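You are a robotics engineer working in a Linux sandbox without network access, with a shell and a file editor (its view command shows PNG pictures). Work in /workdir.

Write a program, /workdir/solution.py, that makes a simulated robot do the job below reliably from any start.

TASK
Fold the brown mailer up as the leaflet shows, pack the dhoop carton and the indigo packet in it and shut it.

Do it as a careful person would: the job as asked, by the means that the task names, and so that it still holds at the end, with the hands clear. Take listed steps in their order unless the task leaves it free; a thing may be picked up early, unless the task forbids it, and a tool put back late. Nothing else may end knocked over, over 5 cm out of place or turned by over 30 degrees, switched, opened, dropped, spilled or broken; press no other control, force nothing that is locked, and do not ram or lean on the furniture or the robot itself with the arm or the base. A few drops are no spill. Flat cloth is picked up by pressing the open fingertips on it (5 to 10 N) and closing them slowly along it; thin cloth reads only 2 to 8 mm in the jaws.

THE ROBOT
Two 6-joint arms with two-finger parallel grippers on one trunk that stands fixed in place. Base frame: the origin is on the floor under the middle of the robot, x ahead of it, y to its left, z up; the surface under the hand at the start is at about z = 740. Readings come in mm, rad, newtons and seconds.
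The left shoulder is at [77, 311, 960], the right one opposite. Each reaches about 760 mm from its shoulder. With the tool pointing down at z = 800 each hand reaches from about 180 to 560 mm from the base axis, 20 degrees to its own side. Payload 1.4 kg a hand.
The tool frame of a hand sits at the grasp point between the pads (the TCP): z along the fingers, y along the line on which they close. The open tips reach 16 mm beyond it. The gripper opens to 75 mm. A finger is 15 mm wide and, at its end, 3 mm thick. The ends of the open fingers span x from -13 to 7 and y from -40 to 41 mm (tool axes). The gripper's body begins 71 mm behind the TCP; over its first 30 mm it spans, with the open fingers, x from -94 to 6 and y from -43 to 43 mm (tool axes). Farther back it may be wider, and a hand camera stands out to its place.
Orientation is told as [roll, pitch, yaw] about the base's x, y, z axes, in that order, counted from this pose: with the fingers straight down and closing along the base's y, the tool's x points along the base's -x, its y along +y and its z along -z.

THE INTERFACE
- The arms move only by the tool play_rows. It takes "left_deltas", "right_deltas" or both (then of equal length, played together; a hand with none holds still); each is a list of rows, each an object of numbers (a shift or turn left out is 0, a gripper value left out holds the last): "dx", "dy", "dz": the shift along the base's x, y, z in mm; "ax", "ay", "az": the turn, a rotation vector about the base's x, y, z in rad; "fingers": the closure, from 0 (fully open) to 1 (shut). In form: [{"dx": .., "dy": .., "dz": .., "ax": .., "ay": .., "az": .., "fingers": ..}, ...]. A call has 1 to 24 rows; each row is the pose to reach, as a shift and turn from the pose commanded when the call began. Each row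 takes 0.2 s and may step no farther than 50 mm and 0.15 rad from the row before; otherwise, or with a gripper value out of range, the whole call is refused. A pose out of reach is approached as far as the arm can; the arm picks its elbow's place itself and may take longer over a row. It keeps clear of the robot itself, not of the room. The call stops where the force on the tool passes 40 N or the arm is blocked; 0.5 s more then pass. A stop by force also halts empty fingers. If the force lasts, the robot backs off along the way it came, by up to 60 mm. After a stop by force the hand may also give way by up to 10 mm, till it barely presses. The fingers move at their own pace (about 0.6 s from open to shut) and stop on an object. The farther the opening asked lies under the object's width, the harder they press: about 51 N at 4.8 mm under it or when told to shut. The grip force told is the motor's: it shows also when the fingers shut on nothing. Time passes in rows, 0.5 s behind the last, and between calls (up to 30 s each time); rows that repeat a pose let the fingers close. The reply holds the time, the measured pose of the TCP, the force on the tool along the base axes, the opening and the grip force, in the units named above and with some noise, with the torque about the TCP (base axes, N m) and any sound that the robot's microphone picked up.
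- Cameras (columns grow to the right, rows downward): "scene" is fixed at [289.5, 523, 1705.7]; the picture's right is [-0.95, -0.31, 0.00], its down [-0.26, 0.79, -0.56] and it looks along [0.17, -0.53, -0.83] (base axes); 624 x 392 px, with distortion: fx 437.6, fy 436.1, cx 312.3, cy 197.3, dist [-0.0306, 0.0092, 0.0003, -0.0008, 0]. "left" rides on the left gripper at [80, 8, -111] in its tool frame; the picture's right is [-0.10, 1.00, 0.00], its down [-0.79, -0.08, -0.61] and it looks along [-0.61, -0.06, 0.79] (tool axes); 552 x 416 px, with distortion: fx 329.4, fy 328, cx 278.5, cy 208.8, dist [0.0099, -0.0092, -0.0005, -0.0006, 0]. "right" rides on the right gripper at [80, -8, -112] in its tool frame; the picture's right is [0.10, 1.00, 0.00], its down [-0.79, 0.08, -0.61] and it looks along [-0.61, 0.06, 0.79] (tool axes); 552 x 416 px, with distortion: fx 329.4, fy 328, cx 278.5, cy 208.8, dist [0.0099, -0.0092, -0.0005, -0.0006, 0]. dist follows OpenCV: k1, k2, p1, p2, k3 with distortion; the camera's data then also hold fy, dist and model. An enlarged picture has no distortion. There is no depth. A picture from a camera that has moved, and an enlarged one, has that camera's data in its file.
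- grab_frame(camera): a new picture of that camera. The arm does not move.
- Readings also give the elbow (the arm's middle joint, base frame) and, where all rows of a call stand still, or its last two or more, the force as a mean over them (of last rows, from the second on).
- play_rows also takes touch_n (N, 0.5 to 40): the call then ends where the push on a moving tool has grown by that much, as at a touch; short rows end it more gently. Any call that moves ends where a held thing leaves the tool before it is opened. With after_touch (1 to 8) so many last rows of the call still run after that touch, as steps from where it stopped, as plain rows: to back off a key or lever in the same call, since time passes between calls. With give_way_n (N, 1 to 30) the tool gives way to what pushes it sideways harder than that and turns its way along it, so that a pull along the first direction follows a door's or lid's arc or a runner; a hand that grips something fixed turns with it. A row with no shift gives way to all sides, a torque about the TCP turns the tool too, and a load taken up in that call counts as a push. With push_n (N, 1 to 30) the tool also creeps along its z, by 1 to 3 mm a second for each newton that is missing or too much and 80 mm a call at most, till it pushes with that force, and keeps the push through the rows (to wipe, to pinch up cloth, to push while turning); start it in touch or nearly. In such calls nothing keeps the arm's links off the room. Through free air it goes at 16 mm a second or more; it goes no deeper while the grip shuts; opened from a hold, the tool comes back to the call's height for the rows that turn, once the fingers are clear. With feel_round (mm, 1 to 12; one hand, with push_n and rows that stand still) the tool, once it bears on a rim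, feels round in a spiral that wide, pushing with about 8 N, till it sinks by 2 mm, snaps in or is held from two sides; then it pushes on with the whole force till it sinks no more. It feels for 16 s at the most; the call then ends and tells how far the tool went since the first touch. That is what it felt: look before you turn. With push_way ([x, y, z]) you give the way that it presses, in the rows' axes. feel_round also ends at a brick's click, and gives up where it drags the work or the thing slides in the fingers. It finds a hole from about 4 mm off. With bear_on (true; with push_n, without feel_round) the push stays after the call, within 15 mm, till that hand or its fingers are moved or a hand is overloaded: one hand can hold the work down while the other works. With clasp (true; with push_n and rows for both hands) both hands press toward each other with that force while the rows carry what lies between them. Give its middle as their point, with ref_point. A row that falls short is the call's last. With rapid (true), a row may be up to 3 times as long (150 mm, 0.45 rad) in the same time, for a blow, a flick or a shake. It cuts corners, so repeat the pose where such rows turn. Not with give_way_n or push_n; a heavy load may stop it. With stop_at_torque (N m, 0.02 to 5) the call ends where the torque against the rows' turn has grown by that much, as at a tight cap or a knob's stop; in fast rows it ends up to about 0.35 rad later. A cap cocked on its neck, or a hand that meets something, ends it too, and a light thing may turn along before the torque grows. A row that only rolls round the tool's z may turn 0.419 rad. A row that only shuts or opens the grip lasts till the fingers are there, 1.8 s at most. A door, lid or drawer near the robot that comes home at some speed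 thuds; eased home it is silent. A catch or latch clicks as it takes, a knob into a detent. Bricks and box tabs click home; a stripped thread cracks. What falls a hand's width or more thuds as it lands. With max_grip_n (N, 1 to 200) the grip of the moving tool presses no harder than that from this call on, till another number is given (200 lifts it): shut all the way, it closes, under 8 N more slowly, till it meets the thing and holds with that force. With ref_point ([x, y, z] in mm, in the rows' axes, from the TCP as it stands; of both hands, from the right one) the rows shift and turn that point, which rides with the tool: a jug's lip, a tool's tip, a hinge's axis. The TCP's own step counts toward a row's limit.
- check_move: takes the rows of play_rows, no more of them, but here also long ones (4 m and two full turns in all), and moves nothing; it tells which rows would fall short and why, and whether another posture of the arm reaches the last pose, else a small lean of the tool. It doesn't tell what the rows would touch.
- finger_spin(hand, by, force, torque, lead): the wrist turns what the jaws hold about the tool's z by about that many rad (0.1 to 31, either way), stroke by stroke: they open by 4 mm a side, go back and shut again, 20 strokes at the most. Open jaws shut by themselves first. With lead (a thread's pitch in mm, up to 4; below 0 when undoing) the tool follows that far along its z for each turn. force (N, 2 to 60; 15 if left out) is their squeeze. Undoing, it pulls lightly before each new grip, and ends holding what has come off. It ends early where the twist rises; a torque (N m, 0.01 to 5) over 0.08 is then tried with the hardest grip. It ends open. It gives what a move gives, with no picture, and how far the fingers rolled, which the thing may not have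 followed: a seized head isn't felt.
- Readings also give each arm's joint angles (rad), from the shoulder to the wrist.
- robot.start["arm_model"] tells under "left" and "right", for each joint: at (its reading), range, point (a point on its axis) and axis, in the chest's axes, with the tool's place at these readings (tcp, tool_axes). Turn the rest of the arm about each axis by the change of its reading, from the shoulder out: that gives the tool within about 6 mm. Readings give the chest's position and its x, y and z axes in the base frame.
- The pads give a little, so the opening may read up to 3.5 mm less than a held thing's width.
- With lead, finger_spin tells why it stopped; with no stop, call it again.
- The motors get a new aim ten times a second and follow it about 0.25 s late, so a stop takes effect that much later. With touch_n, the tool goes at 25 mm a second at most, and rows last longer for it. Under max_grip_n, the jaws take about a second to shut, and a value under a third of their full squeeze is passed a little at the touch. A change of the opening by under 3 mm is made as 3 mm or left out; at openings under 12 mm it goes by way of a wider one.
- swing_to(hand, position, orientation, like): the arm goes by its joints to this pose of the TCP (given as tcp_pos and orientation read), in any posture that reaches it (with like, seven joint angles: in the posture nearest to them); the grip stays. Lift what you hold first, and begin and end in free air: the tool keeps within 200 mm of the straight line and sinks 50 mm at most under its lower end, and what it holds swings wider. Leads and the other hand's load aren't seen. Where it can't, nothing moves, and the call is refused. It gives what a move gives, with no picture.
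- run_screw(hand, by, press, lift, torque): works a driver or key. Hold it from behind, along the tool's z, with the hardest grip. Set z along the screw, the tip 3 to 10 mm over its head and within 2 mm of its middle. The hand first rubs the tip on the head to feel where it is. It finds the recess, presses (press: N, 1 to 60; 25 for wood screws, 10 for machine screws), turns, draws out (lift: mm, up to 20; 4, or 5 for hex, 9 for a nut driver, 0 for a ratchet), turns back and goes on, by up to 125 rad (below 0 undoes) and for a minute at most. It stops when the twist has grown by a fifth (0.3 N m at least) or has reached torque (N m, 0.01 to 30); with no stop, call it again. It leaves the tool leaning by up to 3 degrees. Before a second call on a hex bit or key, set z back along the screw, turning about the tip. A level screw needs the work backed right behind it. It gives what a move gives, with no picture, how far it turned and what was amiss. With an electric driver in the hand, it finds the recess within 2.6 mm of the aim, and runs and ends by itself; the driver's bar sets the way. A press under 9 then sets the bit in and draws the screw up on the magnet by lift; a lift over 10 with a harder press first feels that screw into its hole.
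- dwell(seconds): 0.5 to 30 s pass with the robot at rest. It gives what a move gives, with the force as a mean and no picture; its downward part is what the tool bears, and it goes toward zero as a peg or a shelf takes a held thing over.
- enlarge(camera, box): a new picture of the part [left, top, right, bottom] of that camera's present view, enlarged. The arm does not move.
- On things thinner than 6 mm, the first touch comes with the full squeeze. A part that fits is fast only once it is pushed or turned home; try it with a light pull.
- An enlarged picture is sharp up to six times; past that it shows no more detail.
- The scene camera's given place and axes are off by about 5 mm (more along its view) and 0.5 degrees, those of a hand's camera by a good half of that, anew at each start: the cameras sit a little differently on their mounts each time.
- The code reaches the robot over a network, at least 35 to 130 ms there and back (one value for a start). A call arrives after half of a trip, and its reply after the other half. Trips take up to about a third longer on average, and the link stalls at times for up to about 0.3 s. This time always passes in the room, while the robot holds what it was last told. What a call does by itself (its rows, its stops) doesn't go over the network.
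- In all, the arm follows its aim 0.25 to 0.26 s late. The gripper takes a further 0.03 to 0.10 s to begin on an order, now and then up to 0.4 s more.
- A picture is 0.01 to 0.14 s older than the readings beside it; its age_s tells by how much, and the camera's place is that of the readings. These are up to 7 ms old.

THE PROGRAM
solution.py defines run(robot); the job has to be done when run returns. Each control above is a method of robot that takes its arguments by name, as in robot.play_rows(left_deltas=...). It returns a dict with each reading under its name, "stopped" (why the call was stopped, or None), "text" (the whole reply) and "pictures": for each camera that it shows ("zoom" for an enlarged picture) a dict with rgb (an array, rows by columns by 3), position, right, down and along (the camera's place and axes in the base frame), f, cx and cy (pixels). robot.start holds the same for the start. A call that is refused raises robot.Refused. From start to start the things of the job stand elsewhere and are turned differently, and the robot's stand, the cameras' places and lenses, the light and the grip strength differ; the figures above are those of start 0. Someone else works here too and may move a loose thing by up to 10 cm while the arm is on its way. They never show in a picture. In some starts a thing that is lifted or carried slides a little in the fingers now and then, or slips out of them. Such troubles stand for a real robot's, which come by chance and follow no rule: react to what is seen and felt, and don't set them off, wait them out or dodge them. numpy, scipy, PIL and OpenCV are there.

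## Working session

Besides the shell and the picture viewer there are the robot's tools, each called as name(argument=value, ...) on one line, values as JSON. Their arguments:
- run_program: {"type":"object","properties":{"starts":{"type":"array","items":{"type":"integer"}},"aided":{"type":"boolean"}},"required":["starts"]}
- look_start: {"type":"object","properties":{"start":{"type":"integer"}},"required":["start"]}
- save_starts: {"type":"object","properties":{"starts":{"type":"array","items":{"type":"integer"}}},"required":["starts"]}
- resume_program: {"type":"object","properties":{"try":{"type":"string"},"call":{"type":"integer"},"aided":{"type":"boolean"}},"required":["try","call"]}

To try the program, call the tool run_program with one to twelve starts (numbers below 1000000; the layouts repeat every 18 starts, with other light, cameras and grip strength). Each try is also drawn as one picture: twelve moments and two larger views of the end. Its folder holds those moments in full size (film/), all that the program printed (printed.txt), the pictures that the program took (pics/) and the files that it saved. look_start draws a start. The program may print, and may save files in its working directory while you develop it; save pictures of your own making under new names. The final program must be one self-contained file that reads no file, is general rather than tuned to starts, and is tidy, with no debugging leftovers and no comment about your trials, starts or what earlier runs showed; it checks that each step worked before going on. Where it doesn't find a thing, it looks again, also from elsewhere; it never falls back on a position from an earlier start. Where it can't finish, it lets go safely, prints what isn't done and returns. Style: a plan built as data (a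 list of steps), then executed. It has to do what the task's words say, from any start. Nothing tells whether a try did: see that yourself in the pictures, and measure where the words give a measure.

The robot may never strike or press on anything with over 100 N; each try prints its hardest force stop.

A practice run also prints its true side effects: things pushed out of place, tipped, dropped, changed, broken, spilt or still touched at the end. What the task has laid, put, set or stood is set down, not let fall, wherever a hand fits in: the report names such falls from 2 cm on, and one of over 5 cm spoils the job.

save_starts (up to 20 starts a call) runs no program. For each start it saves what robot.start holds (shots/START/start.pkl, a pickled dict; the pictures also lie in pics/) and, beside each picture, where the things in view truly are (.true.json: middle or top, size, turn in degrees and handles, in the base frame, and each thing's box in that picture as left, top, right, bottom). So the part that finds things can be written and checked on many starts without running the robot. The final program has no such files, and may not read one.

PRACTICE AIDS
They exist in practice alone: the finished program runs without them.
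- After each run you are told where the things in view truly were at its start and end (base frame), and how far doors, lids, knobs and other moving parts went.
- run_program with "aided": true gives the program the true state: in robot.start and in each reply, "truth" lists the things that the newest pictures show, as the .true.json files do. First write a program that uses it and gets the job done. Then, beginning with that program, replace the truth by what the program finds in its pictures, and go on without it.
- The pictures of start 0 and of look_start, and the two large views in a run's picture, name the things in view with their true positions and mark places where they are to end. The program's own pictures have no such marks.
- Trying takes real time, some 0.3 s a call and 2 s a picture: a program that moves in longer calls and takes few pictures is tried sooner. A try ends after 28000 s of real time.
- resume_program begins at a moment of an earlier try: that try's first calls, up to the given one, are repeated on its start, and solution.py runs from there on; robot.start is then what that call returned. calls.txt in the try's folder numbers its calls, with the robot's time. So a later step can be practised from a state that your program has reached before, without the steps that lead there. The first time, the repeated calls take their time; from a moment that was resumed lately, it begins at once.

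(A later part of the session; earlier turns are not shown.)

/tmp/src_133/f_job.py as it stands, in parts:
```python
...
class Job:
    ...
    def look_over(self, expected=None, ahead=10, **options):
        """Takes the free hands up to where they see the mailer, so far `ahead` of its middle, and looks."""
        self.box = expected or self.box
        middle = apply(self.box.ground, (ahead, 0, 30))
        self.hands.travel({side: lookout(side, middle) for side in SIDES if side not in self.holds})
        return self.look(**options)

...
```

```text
truly, at the end (base frame, mm): brown mailer middle [453.0, -4.0, 741.0], turned -83.0 degrees; brown mailer left wall top middle [442.0, 85.0, 807.0], turned to 87.7 degrees (shut 90.0, open 0.0); brown mailer right wall top middle [465.0, -94.0, 807.0], turned to 88.9 degrees (shut 90.0, open 0.0); brown mailer left lid wing middle [445.0, 72.0, 781.0], turned to 103.3 degrees (shut 90.0, open 0.0); brown mailer right lid wing middle [464.0, -80.0, 781.0], turned to 103.1 degrees (shut 90.0, open 0.0); brown mailer lid middle [454.0, -4.0, 804.0], turned to 91.4 degrees (shut 90.0, open 0.0); brown mailer left inner wall middle [442.0, 81.0, 775.0], turned to 91.6 degrees (shut 90.0, open 0.0); brown mailer left outer wall middle [441.0, 88.0, 774.0], turned to 89.6 degrees (shut 90.0, open 0.0); brown mailer right front ear middle [433.0, -98.0, 773.0], turned to 89.5 degrees (shut 90.0, open 0.0); brown mailer left front ear middle [410.0, 81.0, 773.0], turned to 89.5 degrees (shut 90.0, open 0.0); brown mailer right inner wall middle [464.0, -90.0, 775.0], turned to 90.4 degrees (shut 90.0, open 0.0); brown mailer right outer wall middle [465.0, -97.0, 774.0], turned to 89.6 degrees (shut 90.0, open 0.0); brown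 mailer front wall middle [397.0, -12.0, 774.0], turned to 89.3 degrees (shut 90.0, open 0.0); brown mailer tuck flap middle [400.0, -11.0, 773.0], turned to 88.2 degrees (shut 90.0, open 0.0); brown mailer back wall middle [509.0, 3.0, 774.0], turned to 91.0 degrees (shut 90.0, open 0.0); mailer leaflet middle [771.0, 61.0, 873.0], turned -92.0 degrees
truly, parts that move: brown mailer left front ear turns from 90 (shut) to 0 (open) degrees: -0 at the start, -6.6 to 144.5 on the way, 89.5 at the end; brown mailer left outer wall turns from 90 (shut) to 0 (open) degrees: -0 at the start, -5 to 90.4 on the way, 89.6 at the end; brown mailer left wall top turns from 90 (shut) to 0 (open) degrees: 0 at the start, -1.2 to 90.2 on the way, 87.7 at the end; brown mailer left inner wall turns from 90 (shut) to 0 (open) degrees: 0 at the start, 0 to 108 on the way, 91.6 at the end; brown mailer front wall turns from 90 (shut) to 0 (open) degrees: 0 at the start, -1.2 to 139.3 on the way, 89.3 at the end; brown mailer right inner wall turns from 90 (shut) to 0 (open) degrees: 0 at the start, 0 to 109.7 on the way, 90.4 at the end; brown mailer right wall top turns from 90 (shut) to 0 (open) degrees: 0 at the start, -0.2 to 90.1 on the way, 88.9 at the end; brown mailer right outer wall turns from 90 (shut) to 0 (open) degrees: -0 at the start, -5 to 90.4 on the way, 89.6 at the end

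start 206: the program ran to its end; ended at 844 s after 432 calls; force stops 0; side effects: none; picture: runs/133_start206/film.png
truly, at the start (base frame, mm): brown mailer middle [393.0, 162.0, 741.0], turned -66.0 degrees; dhoop carton middle [454.0, 437.0, 749.0], turned -128.0 degrees; brown mailer inside top [396.0, 163.0, 743.0], turned -66.0 degrees; indigo packet middle [619.0, -247.0, 751.0], turned -129.0 degrees; brown mailer left front ear middle [265.0, 231.0, 741.0], turned to -0.0 degrees (shut 90.0, open 0.0); brown mailer left outer wall middle [341.0, 277.0, 741.0], turned to -0.0 degrees (shut 90.0, open 0.0); brown mailer left wall top middle [326.0, 309.0, 741.0], turned to 0.0 degrees (shut 90.0, open 0.0); brown mailer left inner wall middle [312.0, 342.0, 741.0], turned to 0.0 degrees (shut 90.0, open 0.0); brown mailer front wall middle [312.0, 125.0, 741.0], turned to 0.0 degrees (shut 90.0, open 0.0); brown mailer left back ear middle [425.0, 303.0, 741.0], turned to 0.0 degrees (shut 90.0, open 0.0); brown mailer back wall middle [474.0, 198.0, 741.0], turned to -0.0 degrees (shut 90.0, open 0.0); yellow t-shirt middle [494.0, -710.0, 742.0], its own corners (two of the hem, then the upper outer ends) [[289.0, -861.0, 742.0], [290.0, -560.0, 743.0], [596.0, -480.0, 743.0], [596.0, -941.0, 743.0]], the middle of its top edge [675.0, -710.0, 742.0], 100% lying open; brown mailer left lid wing middle [510.0, 331.0, 741.0], turned to 0.0 degrees (shut 90.0, open 0.0); brown mailer right front ear middle [360.0, 21.0, 741.0], turned to -0.0 degrees (shut 90.0, open 0.0); brown mailer lid middle [553.0, 234.0, 741.0], turned to -0.0 degrees (shut 90.0, open 0.0); brown mailer right outer wall middle [444.0, 47.0, 741.0], turned to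 -0.0 degrees (shut 90.0, open 0.0)
truly, at the end (base frame, mm): brown mailer middle [447.0, -1.0, 741.0], turned -84.0 degrees; brown mailer left wall top middle [438.0, 89.0, 807.0], turned to 89.5 degrees (shut 90.0, open 0.0); brown mailer right wall top middle [456.0, -91.0, 807.0], turned to 89.4 degrees (shut 90.0, open 0.0); brown mailer left lid wing middle [441.0, 75.0, 781.0], turned to 103.3 degrees (shut 90.0, open 0.0); brown mailer left outer wall middle [438.0, 92.0, 774.0], turned to 89.6 degrees (shut 90.0, open 0.0); brown mailer left inner wall middle [439.0, 85.0, 775.0], turned to 89.8 degrees (shut 90.0, open 0.0); brown mailer left front ear middle [407.0, 85.0, 773.0], turned to 89.5 degrees (shut 90.0, open 0.0); brown mailer lid middle [448.0, -1.0, 804.0], turned to 91.4 degrees (shut 90.0, open 0.0); brown mailer right lid wing middle [456.0, -77.0, 781.0], turned to 103.1 degrees (shut 90.0, open 0.0); brown mailer right front ear middle [425.0, -94.0, 773.0], turned to 89.5 degrees (shut 90.0, open 0.0); brown mailer right inner wall middle [456.0, -87.0, 775.0], turned to 90.0 degrees (shut 90.0, open 0.0); brown mailer right outer wall middle [457.0, -94.0, 774.0], turned to 89.6 degrees (shut 90.0, open 0.0); brown mailer front wall middle [391.0, -7.0, 774.0], turned to 89.3 degrees (shut 90.0, open 0.0); brown mailer tuck flap middle [394.0, -7.0, 773.0], turned to 88.2 degrees (shut 90.0, open 0.0); brown mailer back wall middle [503.0, 4.0, 774.0], turned to 91.1 degrees (shut 90.0, open 0.0); mailer leaflet middle [837.0, 177.0, 873.0], turned -92.0 degrees
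truly, parts that move: brown mailer left front ear turns from 90 (shut) to 0 (open) degrees: -0 at the start, -6.5 to 144.8 on the way, 89.5 at the end; brown mailer left outer wall turns from 90 (shut) to 0 (open) degrees: -0 at the start, -5.8 to 90.4 on the way, 89.6 at the end; brown mailer left wall top turns from 90 (shut) to 0 (open) degrees: 0 at the start, -0.9 to 96.4 on the way, 89.5 at the end; brown mailer left inner wall turns from 90 (shut) to 0 (open) degrees: 0 at the start, 0 to 104.2 on the way, 89.8 at the end; brown mailer front wall turns from 90 (shut) to 0 (open) degrees: 0 at the start, -1.3 to 139.2 on the way, 89.3 at the end; brown mailer left back ear turns from 90 (shut) to 0 (open) degrees: 0 at the start, -14.3 to 145 on the way, 89.5 at the end; brown mailer back wall turns from 90 (shut) to 0 (open) degrees: -0 at the start, -0 to 143 on the way, 91.1 at the end; brown mailer left lid wing turns from 90 (shut) to 0 (open) degrees: 0 at the start, -3 to 172 on the way, 103.3 at the end
pack the dhoop carton: the left hand holds 0.0 mm

start 207: the program ran to its end; ended at 865 s after 450 calls; force stops 0; side effects: none; picture: runs/133_start207/film.png
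truly, at the start (base frame, mm): brown mailer middle [350.0, 30.0, 741.0], turned -109.0 degrees; dhoop carton middle [233.0, 365.0, 749.0], turned 153.0 degrees; brown mailer inside top [354.0, 29.0, 743.0], turned -109.0 degrees; indigo packet middle [222.0, -254.0, 751.0], turned 40.0 degrees; brown mailer right front ear middle [229.0, -50.0, 741.0], turned to -0.0 degrees (shut 90.0, open 0.0); brown mailer right outer wall middle [308.0, -89.0, 741.0], turned to -0.0 degrees (shut 90.0, open 0.0); brown mailer right wall top middle [297.0, -123.0, 741.0], turned to 0.0 degrees (shut 90.0, open 0.0); brown mailer right inner wall middle [285.0, -156.0, 741.0], turned to 0.0 degrees (shut 90.0, open 0.0); brown mailer left front ear middle [305.0, 168.0, 741.0], turned to -0.0 degrees (shut 90.0, open 0.0); brown mailer front wall middle [266.0, 59.0, 741.0], turned to 0.0 degrees (shut 90.0, open 0.0); brown mailer right back ear middle [395.0, -107.0, 741.0], turned to 0.0 degrees (shut 90.0, open 0.0); brown mailer left outer wall middle [391.0, 149.0, 741.0], turned to -0.0 degrees (shut 90.0, open 0.0); brown mailer left wall top middle [403.0, 183.0, 741.0], turned to 0.0 degrees (shut 90.0, open 0.0); brown mailer left inner wall middle [415.0, 216.0, 741.0], turned to 0.0 degrees (shut 90.0, open 0.0); brown mailer back wall middle [434.0, 1.0, 741.0], turned to -0.0 degrees (shut 90.0, open 0.0); brown mailer right lid wing middle [482.0, -128.0, 741.0], turned to 0.0 degrees (shut 90.0, open 0.0)
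truly, at the end (base frame, mm): brown mailer middle [452.0, -5.0, 741.0], turned -84.0 degrees; brown mailer left wall top middle [443.0, 85.0, 807.0], turned to 88.1 degrees (shut 90.0, open 0.0); brown mailer right wall top middle [461.0, -95.0, 807.0], turned to 89.0 degrees (shut 90.0, open 0.0); brown mailer left lid wing middle [446.0, 71.0, 781.0], turned to 103.3 degrees (shut 90.0, open 0.0); brown mailer right lid wing middle [461.0, -81.0, 781.0], turned to 103.1 degrees (shut 90.0, open 0.0); brown mailer lid middle [452.0, -5.0, 804.0], turned to 91.3 degrees (shut 90.0, open 0.0); brown mailer right front ear middle [429.0, -98.0, 773.0], turned to 89.5 degrees (shut 90.0, open 0.0); brown mailer left outer wall middle [443.0, 88.0, 774.0], turned to 89.6 degrees (shut 90.0, open 0.0); brown mailer left inner wall middle [443.0, 81.0, 775.0], turned to 91.3 degrees (shut 90.0, open 0.0); brown mailer left front ear middle [411.0, 82.0, 773.0], turned to 89.5 degrees (shut 90.0, open 0.0); brown mailer right inner wall middle [461.0, -91.0, 775.0], turned to 90.4 degrees (shut 90.0, open 0.0); brown mailer right outer wall middle [461.0, -98.0, 774.0], turned to 89.6 degrees (shut 90.0, open 0.0); brown mailer front wall middle [395.0, -11.0, 774.0], turned to 89.2 degrees (shut 90.0, open 0.0); brown mailer tuck flap middle [398.0, -10.0, 773.0], turned to 88.3 degrees (shut 90.0, open 0.0); brown mailer back wall middle [508.0, 1.0, 774.0], turned to 91.1 degrees (shut 90.0, open 0.0); mailer leaflet middle [743.0, -83.0, 873.0], turned -89.0 degrees
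truly, parts that move: brown mailer right front ear turns from 90 (shut) to 0 (open) degrees: -0 at the start, -6.7 to 145.2 on the way, 89.5 at the end; brown mailer right outer wall turns from 90 (shut) to 0 (open) degrees: -0 at the start, -4.6 to 90.4 on the way, 89.6 at the end; brown mailer right wall top turns from 90 (shut) to 0 (open) degrees: 0 at the start, 0 to 90.2 on the way, 89 at the end; brown mailer right inner wall turns from 90 (shut) to 0 (open) degrees: 0 at the start, 0 to 110.5 on the way, 90.4 at the end; brown mailer left front ear turns from 90 (shut) to 0 (open) degrees: -0 at the start, -6.7 to 144.7 on the way, 89.5 at the end; brown mailer front wall turns from 90 (shut) to 0 (open) degrees: 0 at the start, -1.3 to 139.4 on the way, 89.2 at the end; brown mailer right back ear turns from 90 (shut) to 0 (open) degrees: 0 at the start, -9.9 to 144.9 on the way, 89.5 at the end; brown mailer left outer wall turns from 90 (shut) to 0 (open) degrees: -0 at the start, -4.7 to 90.4 on the way, 89.6 at the end
see that the dhoop carton is out of the way: the left hand holds 0.0 mm

start 208: the program ran to its end; ended at 826 s after 421 calls; force stops 0; side effects: none; picture: runs/133_start208/film.png
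truly, at the start (base frame, mm): brown mailer middle [333.0, -95.0, 741.0], turned -120.0 degrees; dhoop carton middle [526.0, 168.0, 749.0], turned -130.0 degrees; brown mailer inside top [337.0, -97.0, 743.0], turned -120.0 degrees; indigo packet middle [453.0, -432.0, 751.0], turned 76.0 degrees; brown mailer right back ear middle [352.0, -239.0, 741.0], turned to 0.0 degrees (shut 90.0, open 0.0); brown mailer right outer wall middle [270.0, -205.0, 741.0], turned to -0.0 degrees (shut 90.0, open 0.0); brown mailer right wall top middle [252.0, -236.0, 741.0], turned to 0.0 degrees (shut 90.0, open 0.0); brown mailer right inner wall middle [235.0, -266.0, 741.0], turned to 0.0 degrees (shut 90.0, open 0.0); brown mailer right lid wing middle [433.0, -276.0, 741.0], turned to 0.0 degrees (shut 90.0, open 0.0); brown mailer back wall middle [411.0, -140.0, 741.0], turned to -0.0 degrees (shut 90.0, open 0.0); brown mailer right front ear middle [200.0, -151.0, 741.0], turned to -0.0 degrees (shut 90.0, open 0.0); brown mailer lid middle [486.0, -184.0, 741.0], turned to -0.0 degrees (shut 90.0, open 0.0); brown mailer front wall middle [257.0, -51.0, 741.0], turned to 0.0 degrees (shut 90.0, open 0.0); brown mailer tuck flap middle [559.0, -226.0, 741.0], turned to -0.0 degrees (shut 90.0, open 0.0); brown mailer left back ear middle [467.0, -40.0, 741.0], turned to 0.0 degrees (shut 90.0, open 0.0); brown mailer left outer wall middle [396.0, 14.0, 741.0], turned to -0.0 degrees (shut 90.0, open 0.0)
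truly, at the end (base frame, mm): brown mailer middle [455.0, -5.0, 741.0], turned -83.0 degrees; brown mailer right wall top middle [466.0, -95.0, 807.0], turned to 89.0 degrees (shut 90.0, open 0.0); brown mailer left wall top middle [444.0, 84.0, 807.0], turned to 86.6 degrees (shut 90.0, open 0.0); brown mailer right lid wing middle [466.0, -81.0, 781.0], turned to 103.1 degrees (shut 90.0, open 0.0); brown mailer lid middle [455.0, -5.0, 804.0], turned to 91.3 degrees (shut 90.0, open 0.0); brown mailer left lid wing middle [447.0, 71.0, 781.0], turned to 103.3 degrees (shut 90.0, open 0.0); brown mailer right front ear middle [435.0, -98.0, 773.0], turned to 89.5 degrees (shut 90.0, open 0.0); brown mailer right inner wall middle [466.0, -91.0, 775.0], turned to 90.4 degrees (shut 90.0, open 0.0); brown mailer right outer wall middle [467.0, -98.0, 774.0], turned to 89.6 degrees (shut 90.0, open 0.0); brown mailer left inner wall middle [444.0, 81.0, 775.0], turned to 92.7 degrees (shut 90.0, open 0.0); brown mailer left outer wall middle [443.0, 88.0, 774.0], turned to 89.6 degrees (shut 90.0, open 0.0); brown mailer left front ear middle [412.0, 80.0, 773.0], turned to 89.5 degrees (shut 90.0, open 0.0); brown mailer front wall middle [399.0, -12.0, 774.0], turned to 89.3 degrees (shut 90.0, open 0.0); brown mailer tuck flap middle [402.0, -12.0, 773.0], turned to 88.3 degrees (shut 90.0, open 0.0); brown mailer back wall middle [511.0, 2.0, 774.0], turned to 91.1 degrees (shut 90.0, open 0.0); mailer leaflet middle [772.0, -6.0, 873.0], turned -90.0 degrees
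truly, parts that move: brown mailer right back ear turns from 90 (shut) to 0 (open) degrees: 0 at the start, -13.8 to 144.5 on the way, 89.5 at the end; brown mailer right outer wall turns from 90 (shut) to 0 (open) degrees: -0 at the start, -4.6 to 90.4 on the way, 89.6 at the end; brown mailer right wall top turns from 90 (shut) to 0 (open) degrees: 0 at the start, 0 to 90.2 on the way, 89 at the end; brown mailer right inner wall turns from 90 (shut) to 0 (open) degrees: 0 at the start, 0 to 109.6 on the way, 90.4 at the end; brown mailer right lid wing turns from 90 (shut) to 0 (open) degrees: 0 at the start, -2.5 to 172 on the way, 103.1 at the end; brown mailer back wall turns from 90 (shut) to 0 (open) degrees: -0 at the start, -0.2 to 143.9 on the way, 91.1 at the end; brown mailer right front ear turns from 90 (shut) to 0 (open) degrees: -0 at the start, -5.2 to 145.3 on the way, 89.5 at the end; brown mailer lid turns from 90 (shut) to 0 (open) degrees: -0 at the start, -73.2 to 91.3 on the way, 91.3 at the end

start 209: the program ran to its end; ended at 846 s after 417 calls; force stops 0; side effects: none; picture: runs/133_start209/film.png
truly, at the start (base frame, mm): brown mailer middle [275.0, -99.0, 741.0], turned -75.0 degrees; dhoop carton middle [391.0, 204.0, 749.0], turned -109.0 degrees; brown mailer inside top [278.0, -98.0, 743.0], turned -75.0 degrees; indigo packet middle [533.0, -332.0, 751.0], turned 0.0 degrees; brown mailer left outer wall middle [241.0, 22.0, 741.0], turned to -0.0 degrees (shut 90.0, open 0.0); brown mailer left wall top middle [232.0, 57.0, 741.0], turned to 0.0 degrees (shut 90.0, open 0.0); brown mailer left back ear middle [329.0, 35.0, 741.0], turned to 0.0 degrees (shut 90.0, open 0.0); brown mailer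 left inner wall middle [222.0, 91.0, 741.0], turned to 0.0 degrees (shut 90.0, open 0.0); brown mailer left front ear middle [160.0, -11.0, 741.0], turned to -0.0 degrees (shut 90.0, open 0.0); brown mailer back wall middle [361.0, -75.0, 741.0], turned to -0.0 degrees (shut 90.0, open 0.0); brown mailer left lid wing middle [417.0, 50.0, 741.0], turned to 0.0 degrees (shut 90.0, open 0.0); brown mailer front wall middle [189.0, -123.0, 741.0], turned to 0.0 degrees (shut 90.0, open 0.0); brown mailer lid middle [445.0, -52.0, 741.0], turned to -0.0 degrees (shut 90.0, open 0.0); brown mailer right back ear middle [389.0, -187.0, 741.0], turned to 0.0 degrees (shut 90.0, open 0.0); brown mailer right outer wall middle [308.0, -221.0, 741.0], turned to -0.0 degrees (shut 90.0, open 0.0); brown mailer tuck flap middle [525.0, -30.0, 741.0], turned to -0.0 degrees (shut 90.0, open 0.0)
truly, at the end (base frame, mm): brown mailer middle [456.0, -4.0, 741.0], turned -83.0 degrees; brown mailer left wall top middle [445.0, 85.0, 807.0], turned to 87.9 degrees (shut 90.0, open 0.0); brown mailer right wall top middle [467.0, -94.0, 807.0], turned to 89.6 degrees (shut 90.0, open 0.0); brown mailer left lid wing middle [448.0, 72.0, 781.0], turned to 103.3 degrees (shut 90.0, open 0.0); brown mailer right lid wing middle [466.0, -80.0, 781.0], turned to 103.1 degrees (shut 90.0, open 0.0); brown mailer lid middle [456.0, -4.0, 804.0], turned to 91.3 degrees (shut 90.0, open 0.0); brown mailer right front ear middle [435.0, -97.0, 773.0], turned to 89.5 degrees (shut 90.0, open 0.0); brown mailer left inner wall middle [445.0, 82.0, 775.0], turned to 91.5 degrees (shut 90.0, open 0.0); brown mailer left outer wall middle [445.0, 89.0, 774.0], turned to 89.6 degrees (shut 90.0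, open 0.0); brown mailer right inner wall middle [466.0, -90.0, 775.0], turned to 89.8 degrees (shut 90.0, open 0.0); brown mailer right outer wall middle [467.0, -97.0, 774.0], turned to 89.6 degrees (shut 90.0, open 0.0); brown mailer left front ear middle [413.0, 82.0, 773.0], turned to 89.5 degrees (shut 90.0, open 0.0); brown mailer front wall middle [399.0, -11.0, 774.0], turned to 89.2 degrees (shut 90.0, open 0.0); brown mailer tuck flap middle [402.0, -11.0, 773.0], turned to 88.3 degrees (shut 90.0, open 0.0); brown mailer back wall middle [511.0, 3.0, 774.0], turned to 91.1 degrees (shut 90.0, open 0.0); mailer leaflet middle [714.0, -17.0, 873.0], turned -82.0 degrees
truly, parts that move: brown mailer left outer wall turns from 90 (shut) to 0 (open) degrees: -0 at the start, -4.4 to 90.5 on the way, 89.6 at the end; brown mailer left wall top turns from 90 (shut) to 0 (open) degrees: 0 at the start, -0.1 to 93.3 on the way, 87.9 at the end; brown mailer left back ear turns from 90 (shut) to 0 (open) degrees: 0 at the start, -15 to 144.6 on the way, 89.5 at the end; brown mailer left inner wall turns from 90 (shut) to 0 (open) degrees: 0 at the start, 0 to 106.3 on the way, 91.5 at the end; brown mailer left front ear turns from 90 (shut) to 0 (open) degrees: -0 at the start, -6 to 144.9 on the way, 89.5 at the end; brown mailer back wall turns from 90 (shut) to 0 (open) degrees: -0 at the start, -0 to 143.3 on the way, 91.1 at the end; brown mailer left lid wing turns from 90 (shut) to 0 (open) degrees: 0 at the start, -4.2 to 172 on the way, 103.3 at the end; brown mailer front wall turns from 90 (shut) to 0 (open) degrees: 0 at the start, -1.5 to 138.9 on the way, 89.2 at the end

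start 210: the program ran to its end; ended at 909 s after 467 calls; force stops 0; side effects: none; picture: runs/133_start210/film.png
truly, at the start (base frame, mm): brown mailer middle [395.0, 157.0, 741.0], turned -59.0 degrees; dhoop carton middle [453.0, 440.0, 749.0], turned -148.0 degrees; brown mailer inside top [398.0, 159.0, 743.0], turned -59.0 degrees; indigo packet middle [617.0, -163.0, 751.0], turned -72.0 degrees; brown mailer left inner wall middle [293.0, 326.0, 741.0], turned to 0.0 degrees (shut 90.0, open 0.0); brown mailer left wall top middle [311.0, 296.0, 741.0], turned to 0.0 degrees (shut 90.0, open 0.0); brown mailer left outer wall middle [330.0, 265.0, 741.0], turned to -0.0 degrees (shut 90.0, open 0.0); brown mailer left back ear middle [410.0, 301.0, 741.0], turned to 0.0 degrees (shut 90.0, open 0.0); brown mailer left front ear middle [260.0, 211.0, 741.0], turned to -0.0 degrees (shut 90.0, open 0.0); yellow t-shirt middle [444.0, -760.0, 742.0], its own corners (two of the hem, then the upper outer ends) [[239.0, -911.0, 742.0], [240.0, -610.0, 743.0], [546.0, -530.0, 743.0], [546.0, -991.0, 743.0]], the middle of its top edge [625.0, -760.0, 742.0], 100% lying open; brown mailer left lid wing middle [491.0, 339.0, 741.0], turned to 0.0 degrees (shut 90.0, open 0.0)
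truly, at the end (base frame, mm): brown mailer middle [452.0, 0.0, 741.0], turned -84.0 degrees; brown mailer left wall top middle [442.0, 89.0, 807.0], turned to 89.3 degrees (shut 90.0, open 0.0); brown mailer right wall top middle [461.0, -90.0, 807.0], turned to 88.8 degrees (shut 90.0, open 0.0); brown mailer left lid wing middle [445.0, 76.0, 781.0], turned to 103.3 degrees (shut 90.0, open 0.0); brown mailer right lid wing middle [461.0, -76.0, 781.0], turned to 103.1 degrees (shut 90.0, open 0.0); brown mailer right front ear middle [430.0, -93.0, 773.0], turned to 89.5 degrees (shut 90.0, open 0.0); brown mailer left outer wall middle [442.0, 93.0, 774.0], turned to 89.6 degrees (shut 90.0, open 0.0); brown mailer left inner wall middle [443.0, 85.0, 775.0], turned to 90.1 degrees (shut 90.0, open 0.0); brown mailer lid middle [452.0, 0.0, 804.0], turned to 91.3 degrees (shut 90.0, open 0.0); brown mailer left front ear middle [411.0, 86.0, 773.0], turned to 89.5 degrees (shut 90.0, open 0.0); brown mailer right inner wall middle [461.0, -86.0, 775.0], turned to 90.5 degrees (shut 90.0, open 0.0); brown mailer right outer wall middle [462.0, -94.0, 774.0], turned to 89.6 degrees (shut 90.0, open 0.0); brown mailer front wall middle [395.0, -6.0, 774.0], turned to 89.3 degrees (shut 90.0, open 0.0); brown mailer tuck flap middle [398.0, -6.0, 773.0], turned to 88.3 degrees (shut 90.0, open 0.0); brown mailer back wall middle [507.0, 5.0, 774.0], turned to 91.1 degrees (shut 90.0, open 0.0); mailer leaflet middle [785.0, 109.0, 873.0], turned -91.0 degrees
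truly, parts that move: brown mailer left inner wall turns from 90 (shut) to 0 (open) degrees: 0 at the start, 0 to 104.1 on the way, 90.1 at the end; brown mailer left wall top turns from 90 (shut) to 0 (open) degrees: 0 at the start, -0.7 to 97.9 on the way, 89.3 at the end; brown mailer left outer wall turns from 90 (shut) to 0 (open) degrees: -0 at the start, -5.4 to 90.4 on the way, 89.6 at the end; brown mailer left back ear turns from 90 (shut) to 0 (open) degrees: 0 at the start, -12.3 to 145.1 on the way, 89.5 at the end; brown mailer left front ear turns from 90 (shut) to 0 (open) degrees: -0 at the start, -6.3 to 144.5 on the way, 89.5 at the end; brown mailer left lid wing turns from 90 (shut) to 0 (open) degrees: 0 at the start, -3.5 to 172 on the way, 103.3 at the end; brown mailer front wall turns from 90 (shut) to 0 (open) degrees: 0 at the start, -1.1 to 139.1 on the way, 89.3 at the end; brown mailer right front ear turns from 90 (shut) to 0 (open) degrees: -0 at the start, -6.3 to 145.1 on the way, 89.5 at the end

start 211: the program ran to its end; ended at 808 s after 419 calls; force stops 0; side effects: none; picture: runs/133_start211/film.png
truly, at the start (base frame, mm): brown mailer middle [398.0, 63.0, 741.0], turned -79.0 degrees; dhoop carton middle [610.0, 297.0, 749.0], turned -57.0 degrees; brown mailer inside top [402.0, 63.0, 743.0], turned -79.0 degrees; indigo packet middle [539.0, -246.0, 751.0], turned -125.0 degrees; brown mailer left inner wall middle [360.0, 256.0, 741.0], turned to 0.0 degrees (shut 90.0, open 0.0); yellow t-shirt middle [494.0, -760.0, 742.0], its own corners (two of the hem, then the upper outer ends) [[289.0, -911.0, 742.0], [290.0, -610.0, 743.0], [596.0, -530.0, 743.0], [596.0, -991.0, 743.0]],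 the middle of its top edge [675.0, -760.0, 742.0], 100% lying open; brown mailer left wall top middle [367.0, 221.0, 741.0], turned to 0.0 degrees (shut 90.0, open 0.0); brown mailer left outer wall middle [374.0, 186.0, 741.0], turned to -0.0 degrees (shut 90.0, open 0.0); brown mailer right inner wall middle [437.0, -131.0, 741.0], turned to 0.0 degrees (shut 90.0, open 0.0); brown mailer left back ear middle [462.0, 193.0, 741.0], turned to 0.0 degrees (shut 90.0, open 0.0); brown mailer left front ear middle [290.0, 158.0, 741.0], turned to -0.0 degrees (shut 90.0, open 0.0)
truly, at the end (base frame, mm): brown mailer middle [447.0, -7.0, 741.0], turned -84.0 degrees; brown mailer left wall top middle [438.0, 83.0, 807.0], turned to 88.7 degrees (shut 90.0, open 0.0); brown mailer right wall top middle [457.0, -96.0, 807.0], turned to 88.8 degrees (shut 90.0, open 0.0); brown mailer left lid wing middle [441.0, 70.0, 781.0], turned to 103.3 degrees (shut 90.0, open 0.0); brown mailer left inner wall middle [438.0, 79.0, 775.0], turned to 90.7 degrees (shut 90.0, open 0.0); brown mailer left outer wall middle [437.0, 86.0, 774.0], turned to 89.6 degrees (shut 90.0, open 0.0); brown mailer right lid wing middle [457.0, -83.0, 781.0], turned to 103.1 degrees (shut 90.0, open 0.0); brown mailer lid middle [448.0, -7.0, 804.0], turned to 91.4 degrees (shut 90.0, open 0.0); brown mailer left front ear middle [406.0, 80.0, 773.0], turned to 89.5 degrees (shut 90.0, open 0.0); brown mailer right front ear middle [425.0, -100.0, 773.0], turned to 89.5 degrees (shut 90.0, open 0.0); brown mailer right inner wall middle [457.0, -93.0, 775.0], turned to 90.6 degrees (shut 90.0, open 0.0); brown mailer right outer wall middle [457.0, -100.0, 774.0], turned to 89.6 degrees (shut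 90.0, open 0.0); brown mailer front wall middle [391.0, -13.0, 774.0], turned to 89.3 degrees (shut 90.0, open 0.0); brown mailer tuck flap middle [394.0, -12.0, 773.0], turned to 88.2 degrees (shut 90.0, open 0.0); brown mailer back wall middle [503.0, -1.0, 774.0], turned to 91.0 degrees (shut 90.0, open 0.0); mailer leaflet middle [820.0, 130.0, 873.0], turned -85.0 degrees
truly, parts that move: brown mailer left inner wall turns from 90 (shut) to 0 (open) degrees: 0 at the start, 0 to 105.9 on the way, 90.7 at the end; brown mailer left wall top turns from 90 (shut) to 0 (open) degrees: 0 at the start, -0.7 to 96.5 on the way, 88.7 at the end; brown mailer left outer wall turns from 90 (shut) to 0 (open) degrees: -0 at the start, -4.8 to 90.5 on the way, 89.6 at the end; brown mailer right inner wall turns from 90 (shut) to 0 (open) degrees: 0 at the start, 0 to 110.1 on the way, 90.6 at the end; brown mailer left back ear turns from 90 (shut) to 0 (open) degrees: 0 at the start, -14 to 144.6 on the way, 89.5 at the end; brown mailer left front ear turns from 90 (shut) to 0 (open) degrees: -0 at the start, -6.1 to 145.5 on the way, 89.5 at the end; brown mailer front wall turns from 90 (shut) to 0 (open) degrees: 0 at the start, -0.9 to 139 on the way, 89.3 at the end; brown mailer back wall turns from 90 (shut) to 0 (open) degrees: -0 at the start, -0 to 142.8 on the way, 91 at the end
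```

```bash
cd /workdir && ls runs/133_start200 runs/133_start200/film && ls runs/133_start200/pics | tail -24 | tr '\n' ' '; tail -5 runs/133_start200/calls.txt | cut -c1-150; for s in 200 201 202 203 204 205 206 207 208 209 210 211; do echo "$s: $(cat runs/133_start$s/printed.txt | tr '\n' '|')"; done
```

```text
runs/133_start200:
calls.txt
film
film.png
pics
printed.txt
solution.py

runs/133_start200/film:
00_0s.png
01_29s.png
02_69s.png
03_96s.png
04_140s.png
05_183s.png
06_268s.png
07_333s.png
08_482s.png
09_595s.png
10_776s.png
11_842s.png
405_right.json 405_right.png 407_right.json 407_right.png 415_left.json 415_left.png 423_left.json 423_left.png 424_right.json 424_right.png 426_left.json 426_left.png 428_left.json 428_left.png 429_right.json 429_right.png 449_right.json 449_right.png 474_right.json 474_right.png 490_left.json 490_left.png 491_right.json 491_right.png 437 837.0 s play_rows
438 839.2 s play_rows
439 841.8 s play_rows
440 841.8 s grab_frame
441 841.9 s grab_frame
200: 
201: 
202: 
203: 
204: see that the dhoop carton is out of the way: the fingers did not get down beside the dhoop carton|
205: 
206: pack the dhoop carton: the left hand holds 0.0 mm|
207: see that the dhoop carton is out of the way: the left hand holds 0.0 mm|
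208: 
209: 
210: 
211: 
```

```bash
cd /workdir && cat > dev/inside.py <<'E'
"""montage per start: last single-camera picture before the wings (items inside) + final two"""
import sys,glob,re,cv2,numpy as np,os
tiles=[]
for d in sorted(glob.glob(f'runs/{sys.argv[1]}_start*')):
    p=sorted(glob.glob(d+'/pics/*.png'),key=lambda f:int(os.path.basename(f).split('_')[0]))
    row=[]
    # the last 6 pictures: look_over(l,r), right, right, l, r ; the one before is the inside look
    for f in (p[-7],p[-2]):
        im=cv2.imread(f); im=im[0:300,90:460]
        cv2.putText(im,d[-3:]+' '+os.path.basename(f)[:-4],(4,16),0,0.5,(0,0,255),2); row.append(cv2.resize(im,None,fx=.68,fy=.68,interpolation=cv2.INTER_AREA))
    tiles.append(np.hstack(row))
while len(tiles)%3: tiles.append(0*tiles[0])
cv2.imwrite('/tmp/a.png',np.vstack([np.hstack(tiles[i:i+3]) for i in range(0,len(tiles),3)]))
E
python3 dev/inside.py 133
```

```text
(no output)
```

View /tmp/a.png

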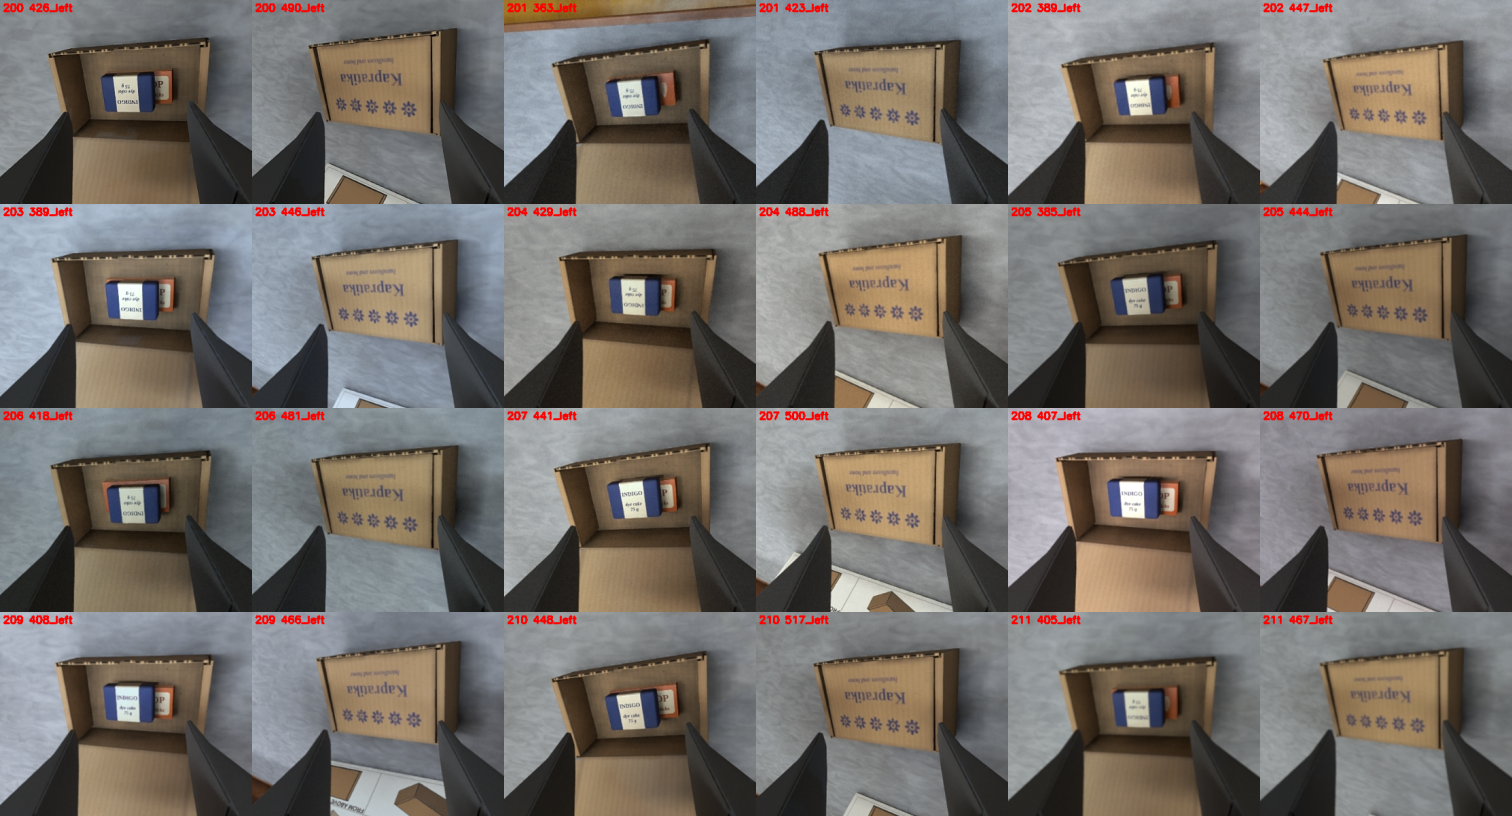

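```bash
cd /workdir
cmp solution.py /tmp/final_133.py && echo same
```

```text
same
```

run_program(starts=[212,213,214,215,216,217,230,231,232,233,234,235])

```text
start 212: the program ran to its end; ended at 768 s after 397 calls; force stops 0; side effects: none; picture: runs/134_start212/film.png
truly, at the start (base frame, mm): brown mailer middle [315.0, 0.0, 741.0], turned -69.0 degrees; dhoop carton middle [534.0, 259.0, 749.0], turned -6.0 degrees; brown mailer inside top [319.0, 1.0, 743.0], turned -69.0 degrees; indigo packet middle [491.0, -297.0, 751.0], turned -77.0 degrees; brown mailer left outer wall middle [270.0, 118.0, 741.0], turned to -0.0 degrees (shut 90.0, open 0.0); brown mailer left back ear middle [356.0, 139.0, 741.0], turned to 0.0 degrees (shut 90.0, open 0.0); brown mailer left wall top middle [257.0, 151.0, 741.0], turned to 0.0 degrees (shut 90.0, open 0.0); brown mailer left inner wall middle [245.0, 184.0, 741.0], turned to 0.0 degrees (shut 90.0, open 0.0); brown mailer back wall middle [399.0, 32.0, 741.0], turned to -0.0 degrees (shut 90.0, open 0.0); brown mailer left front ear middle [192.0, 76.0, 741.0], turned to -0.0 degrees (shut 90.0, open 0.0); brown mailer left lid wing middle [442.0, 162.0, 741.0], turned to 0.0 degrees (shut 90.0, open 0.0); brown mailer front wall middle [232.0, -32.0, 741.0], turned to 0.0 degrees (shut 90.0, open 0.0); brown mailer lid middle [480.0, 63.0, 741.0], turned to -0.0 degrees (shut 90.0, open 0.0); brown mailer right back ear middle [438.0, -76.0, 741.0], turned to 0.0 degrees (shut 90.0, open 0.0); brown mailer right outer wall middle [360.0, -118.0, 741.0], turned to -0.0 degrees (shut 90.0, open 0.0); brown mailer tuck flap middle [558.0, 93.0, 741.0], turned to -0.0 degrees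 (shut 90.0, open 0.0)
truly, at the end (base frame, mm): brown mailer middle [454.0, -6.0, 741.0], turned -82.0 degrees; brown mailer left wall top middle [441.0, 84.0, 807.0], turned to 88.8 degrees (shut 90.0, open 0.0); brown mailer right wall top middle [466.0, -95.0, 807.0], turned to 89.0 degrees (shut 90.0, open 0.0); brown mailer left lid wing middle [444.0, 70.0, 781.0], turned to 103.3 degrees (shut 90.0, open 0.0); brown mailer right lid wing middle [465.0, -81.0, 781.0], turned to 103.1 degrees (shut 90.0, open 0.0); brown mailer right front ear middle [434.0, -99.0, 773.0], turned to 89.5 degrees (shut 90.0, open 0.0); brown mailer lid middle [454.0, -6.0, 804.0], turned to 91.3 degrees (shut 90.0, open 0.0); brown mailer left outer wall middle [441.0, 87.0, 774.0], turned to 89.6 degrees (shut 90.0, open 0.0); brown mailer left inner wall middle [442.0, 80.0, 775.0], turned to 90.6 degrees (shut 90.0, open 0.0); brown mailer right inner wall middle [465.0, -91.0, 775.0], turned to 90.4 degrees (shut 90.0, open 0.0); brown mailer right outer wall middle [466.0, -98.0, 774.0], turned to 89.6 degrees (shut 90.0, open 0.0); brown mailer left front ear middle [410.0, 79.0, 773.0], turned to 89.5 degrees (shut 90.0, open 0.0); brown mailer front wall middle [397.0, -13.0, 774.0], turned to 89.2 degrees (shut 90.0, open 0.0); brown mailer tuck flap middle [400.0, -13.0, 773.0], turned to 88.3 degrees (shut 90.0, open 0.0); brown mailer back wall middle [509.0, 2.0, 774.0], turned to 91.1 degrees (shut 90.0, open 0.0); mailer leaflet middle [769.0, -29.0, 873.0], turned -89.0 degrees
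truly, parts that move: brown mailer left outer wall turns from 90 (shut) to 0 (open) degrees: -0 at the start, -4.6 to 90.5 on the way, 89.6 at the end; brown mailer left back ear turns from 90 (shut) to 0 (open) degrees: 0 at the start, -16 to 145.3 on the way, 89.5 at the end; brown mailer left wall top turns from 90 (shut) to 0 (open) degrees: 0 at the start, 0 to 97.4 on the way, 88.8 at the end; brown mailer left inner wall turns from 90 (shut) to 0 (open) degrees: 0 at the start, 0 to 105.3 on the way, 90.6 at the end; brown mailer back wall turns from 90 (shut) to 0 (open) degrees: -0 at the start, -0.2 to 143.5 on the way, 91.1 at the end; brown mailer left front ear turns from 90 (shut) to 0 (open) degrees: -0 at the start, -6.7 to 144.6 on the way, 89.5 at the end; brown mailer left lid wing turns from 90 (shut) to 0 (open) degrees: 0 at the start, -4.5 to 172 on the way, 103.3 at the end; brown mailer front wall turns from 90 (shut) to 0 (open) degrees: 0 at the start, -1.3 to 139.3 on the way, 89.2 at the end

start 213: the program ran to its end; ended at 791 s after 402 calls; force stops 0; side effects: none; picture: runs/134_start213/film.png
truly, at the start (base frame, mm): brown mailer middle [327.0, 25.0, 741.0], turned -65.0 degrees; dhoop carton middle [308.0, 367.0, 749.0], turned 95.0 degrees; brown mailer inside top [331.0, 27.0, 743.0], turned -65.0 degrees; indigo packet middle [534.0, -221.0, 751.0], turned -108.0 degrees; brown mailer left back ear middle [359.0, 166.0, 741.0], turned to 0.0 degrees (shut 90.0, open 0.0); brown mailer right front ear middle [295.0, -116.0, 741.0], turned to -0.0 degrees (shut 90.0, open 0.0); brown mailer right outer wall middle [380.0, -89.0, 741.0], turned to -0.0 degrees (shut 90.0, open 0.0); brown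 mailer front wall middle [247.0, -11.0, 741.0], turned to 0.0 degrees (shut 90.0, open 0.0); brown mailer left outer wall middle [275.0, 140.0, 741.0], turned to -0.0 degrees (shut 90.0, open 0.0); brown mailer right wall top middle [395.0, -122.0, 741.0], turned to 0.0 degrees (shut 90.0, open 0.0); brown mailer left lid wing middle [444.0, 195.0, 741.0], turned to 0.0 degrees (shut 90.0, open 0.0); brown mailer left wall top middle [260.0, 173.0, 741.0], turned to 0.0 degrees (shut 90.0, open 0.0); brown mailer left inner wall middle [245.0, 205.0, 741.0], turned to 0.0 degrees (shut 90.0, open 0.0); brown mailer right inner wall middle [409.0, -154.0, 741.0], turned to 0.0 degrees (shut 90.0, open 0.0); brown mailer back wall middle [408.0, 62.0, 741.0], turned to -0.0 degrees (shut 90.0, open 0.0); brown mailer right back ear middle [455.0, -43.0, 741.0], turned to 0.0 degrees (shut 90.0, open 0.0)
truly, at the end (base frame, mm): brown mailer middle [444.0, -5.0, 741.0], turned -85.0 degrees; brown mailer left wall top middle [437.0, 84.0, 807.0], turned to 88.3 degrees (shut 90.0, open 0.0); brown mailer right wall top middle [452.0, -95.0, 807.0], turned to 88.8 degrees (shut 90.0, open 0.0); brown mailer left lid wing middle [439.0, 71.0, 781.0], turned to 103.3 degrees (shut 90.0, open 0.0); brown mailer right lid wing middle [452.0, -82.0, 781.0], turned to 103.1 degrees (shut 90.0, open 0.0); brown mailer lid middle [445.0, -5.0, 804.0], turned to 91.3 degrees (shut 90.0, open 0.0); brown mailer left inner wall middle [437.0, 81.0, 775.0], turned to 91.1 degrees (shut 90.0, open 0.0); brown mailer left outer wall middle [437.0, 88.0, 774.0], turned to 89.6 degrees (shut 90.0, open 0.0); brown mailer right front ear middle [420.0, -98.0, 773.0], turned to 89.5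 degrees (shut 90.0, open 0.0); brown mailer left front ear middle [405.0, 82.0, 773.0], turned to 89.5 degrees (shut 90.0, open 0.0); brown mailer right inner wall middle [452.0, -92.0, 775.0], turned to 90.5 degrees (shut 90.0, open 0.0); brown mailer right outer wall middle [452.0, -99.0, 774.0], turned to 89.6 degrees (shut 90.0, open 0.0); brown mailer front wall middle [388.0, -10.0, 774.0], turned to 89.3 degrees (shut 90.0, open 0.0); brown mailer tuck flap middle [391.0, -10.0, 773.0], turned to 88.3 degrees (shut 90.0, open 0.0); brown mailer back wall middle [500.0, -1.0, 774.0], turned to 91.1 degrees (shut 90.0, open 0.0); mailer leaflet middle [784.0, 35.0, 873.0], turned -89.0 degrees
truly, parts that move: brown mailer left back ear turns from 90 (shut) to 0 (open) degrees: 0 at the start, -16.1 to 145 on the way, 89.5 at the end; brown mailer right front ear turns from 90 (shut) to 0 (open) degrees: -0 at the start, -6.5 to 144.9 on the way, 89.5 at the end; brown mailer right outer wall turns from 90 (shut) to 0 (open) degrees: -0 at the start, -5 to 90.4 on the way, 89.6 at the end; brown mailer front wall turns from 90 (shut) to 0 (open) degrees: 0 at the start, -1.1 to 139.2 on the way, 89.3 at the end; brown mailer left outer wall turns from 90 (shut) to 0 (open) degrees: -0 at the start, -5 to 90.5 on the way, 89.6 at the end; brown mailer right wall top turns from 90 (shut) to 0 (open) degrees: 0 at the start, 0 to 96.6 on the way, 88.8 at the end; brown mailer left lid wing turns from 90 (shut) to 0 (open) degrees: 0 at the start, -3.2 to 172 on the way, 103.3 at the end; brown mailer left wall top turns from 90 (shut) to 0 (open) degrees: 0 at the start, 0 to 97 on the way, 88.3 at the end

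start 214: the program ran to its end; ended at 800 s after 416 calls; force stops 0; side effects: none; picture: runs/134_start214/film.png
truly, at the start (base frame, mm): brown mailer middle [361.0, -9.0, 741.0], turned -59.0 degrees; dhoop carton middle [348.0, 294.0, 749.0], turned -9.0 degrees; brown mailer inside top [364.0, -7.0, 743.0], turned -59.0 degrees; indigo packet middle [407.0, -253.0, 751.0], turned -74.0 degrees; brown mailer left back ear middle [377.0, 135.0, 741.0], turned to 0.0 degrees (shut 90.0, open 0.0); brown mailer left lid wing middle [458.0, 173.0, 741.0], turned to 0.0 degrees (shut 90.0, open 0.0); brown mailer left wall top middle [277.0, 130.0, 741.0], turned to 0.0 degrees (shut 90.0, open 0.0); brown mailer left inner wall middle [259.0, 160.0, 741.0], turned to 0.0 degrees (shut 90.0, open 0.0); brown mailer left outer wall middle [296.0, 99.0, 741.0], turned to -0.0 degrees (shut 90.0, open 0.0); brown mailer back wall middle [437.0, 37.0, 741.0], turned to -0.0 degrees (shut 90.0, open 0.0); brown mailer lid middle [512.0, 82.0, 741.0], turned to -0.0 degrees (shut 90.0, open 0.0); brown mailer left front ear middle [227.0, 44.0, 741.0], turned to -0.0 degrees (shut 90.0, open 0.0); brown mailer tuck flap middle [584.0, 125.0, 741.0], turned to -0.0 degrees (shut 90.0, open 0.0); brown mailer front wall middle [285.0, -55.0, 741.0], turned to 0.0 degrees (shut 90.0, open 0.0); yellow t-shirt middle [394.0, -810.0, 742.0], its own corners (two of the hem, then the upper outer ends) [[189.0, -961.0, 742.0], [190.0, -659.0, 743.0], [496.0, -580.0, 743.0], [496.0, -1041.0, 743.0]], the middle of its top edge [574.0, -810.0, 742.0], 100% lying open; brown mailer right lid wing middle [567.0, -9.0, 741.0], turned to 0.0 degrees (shut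 90.0, open 0.0)
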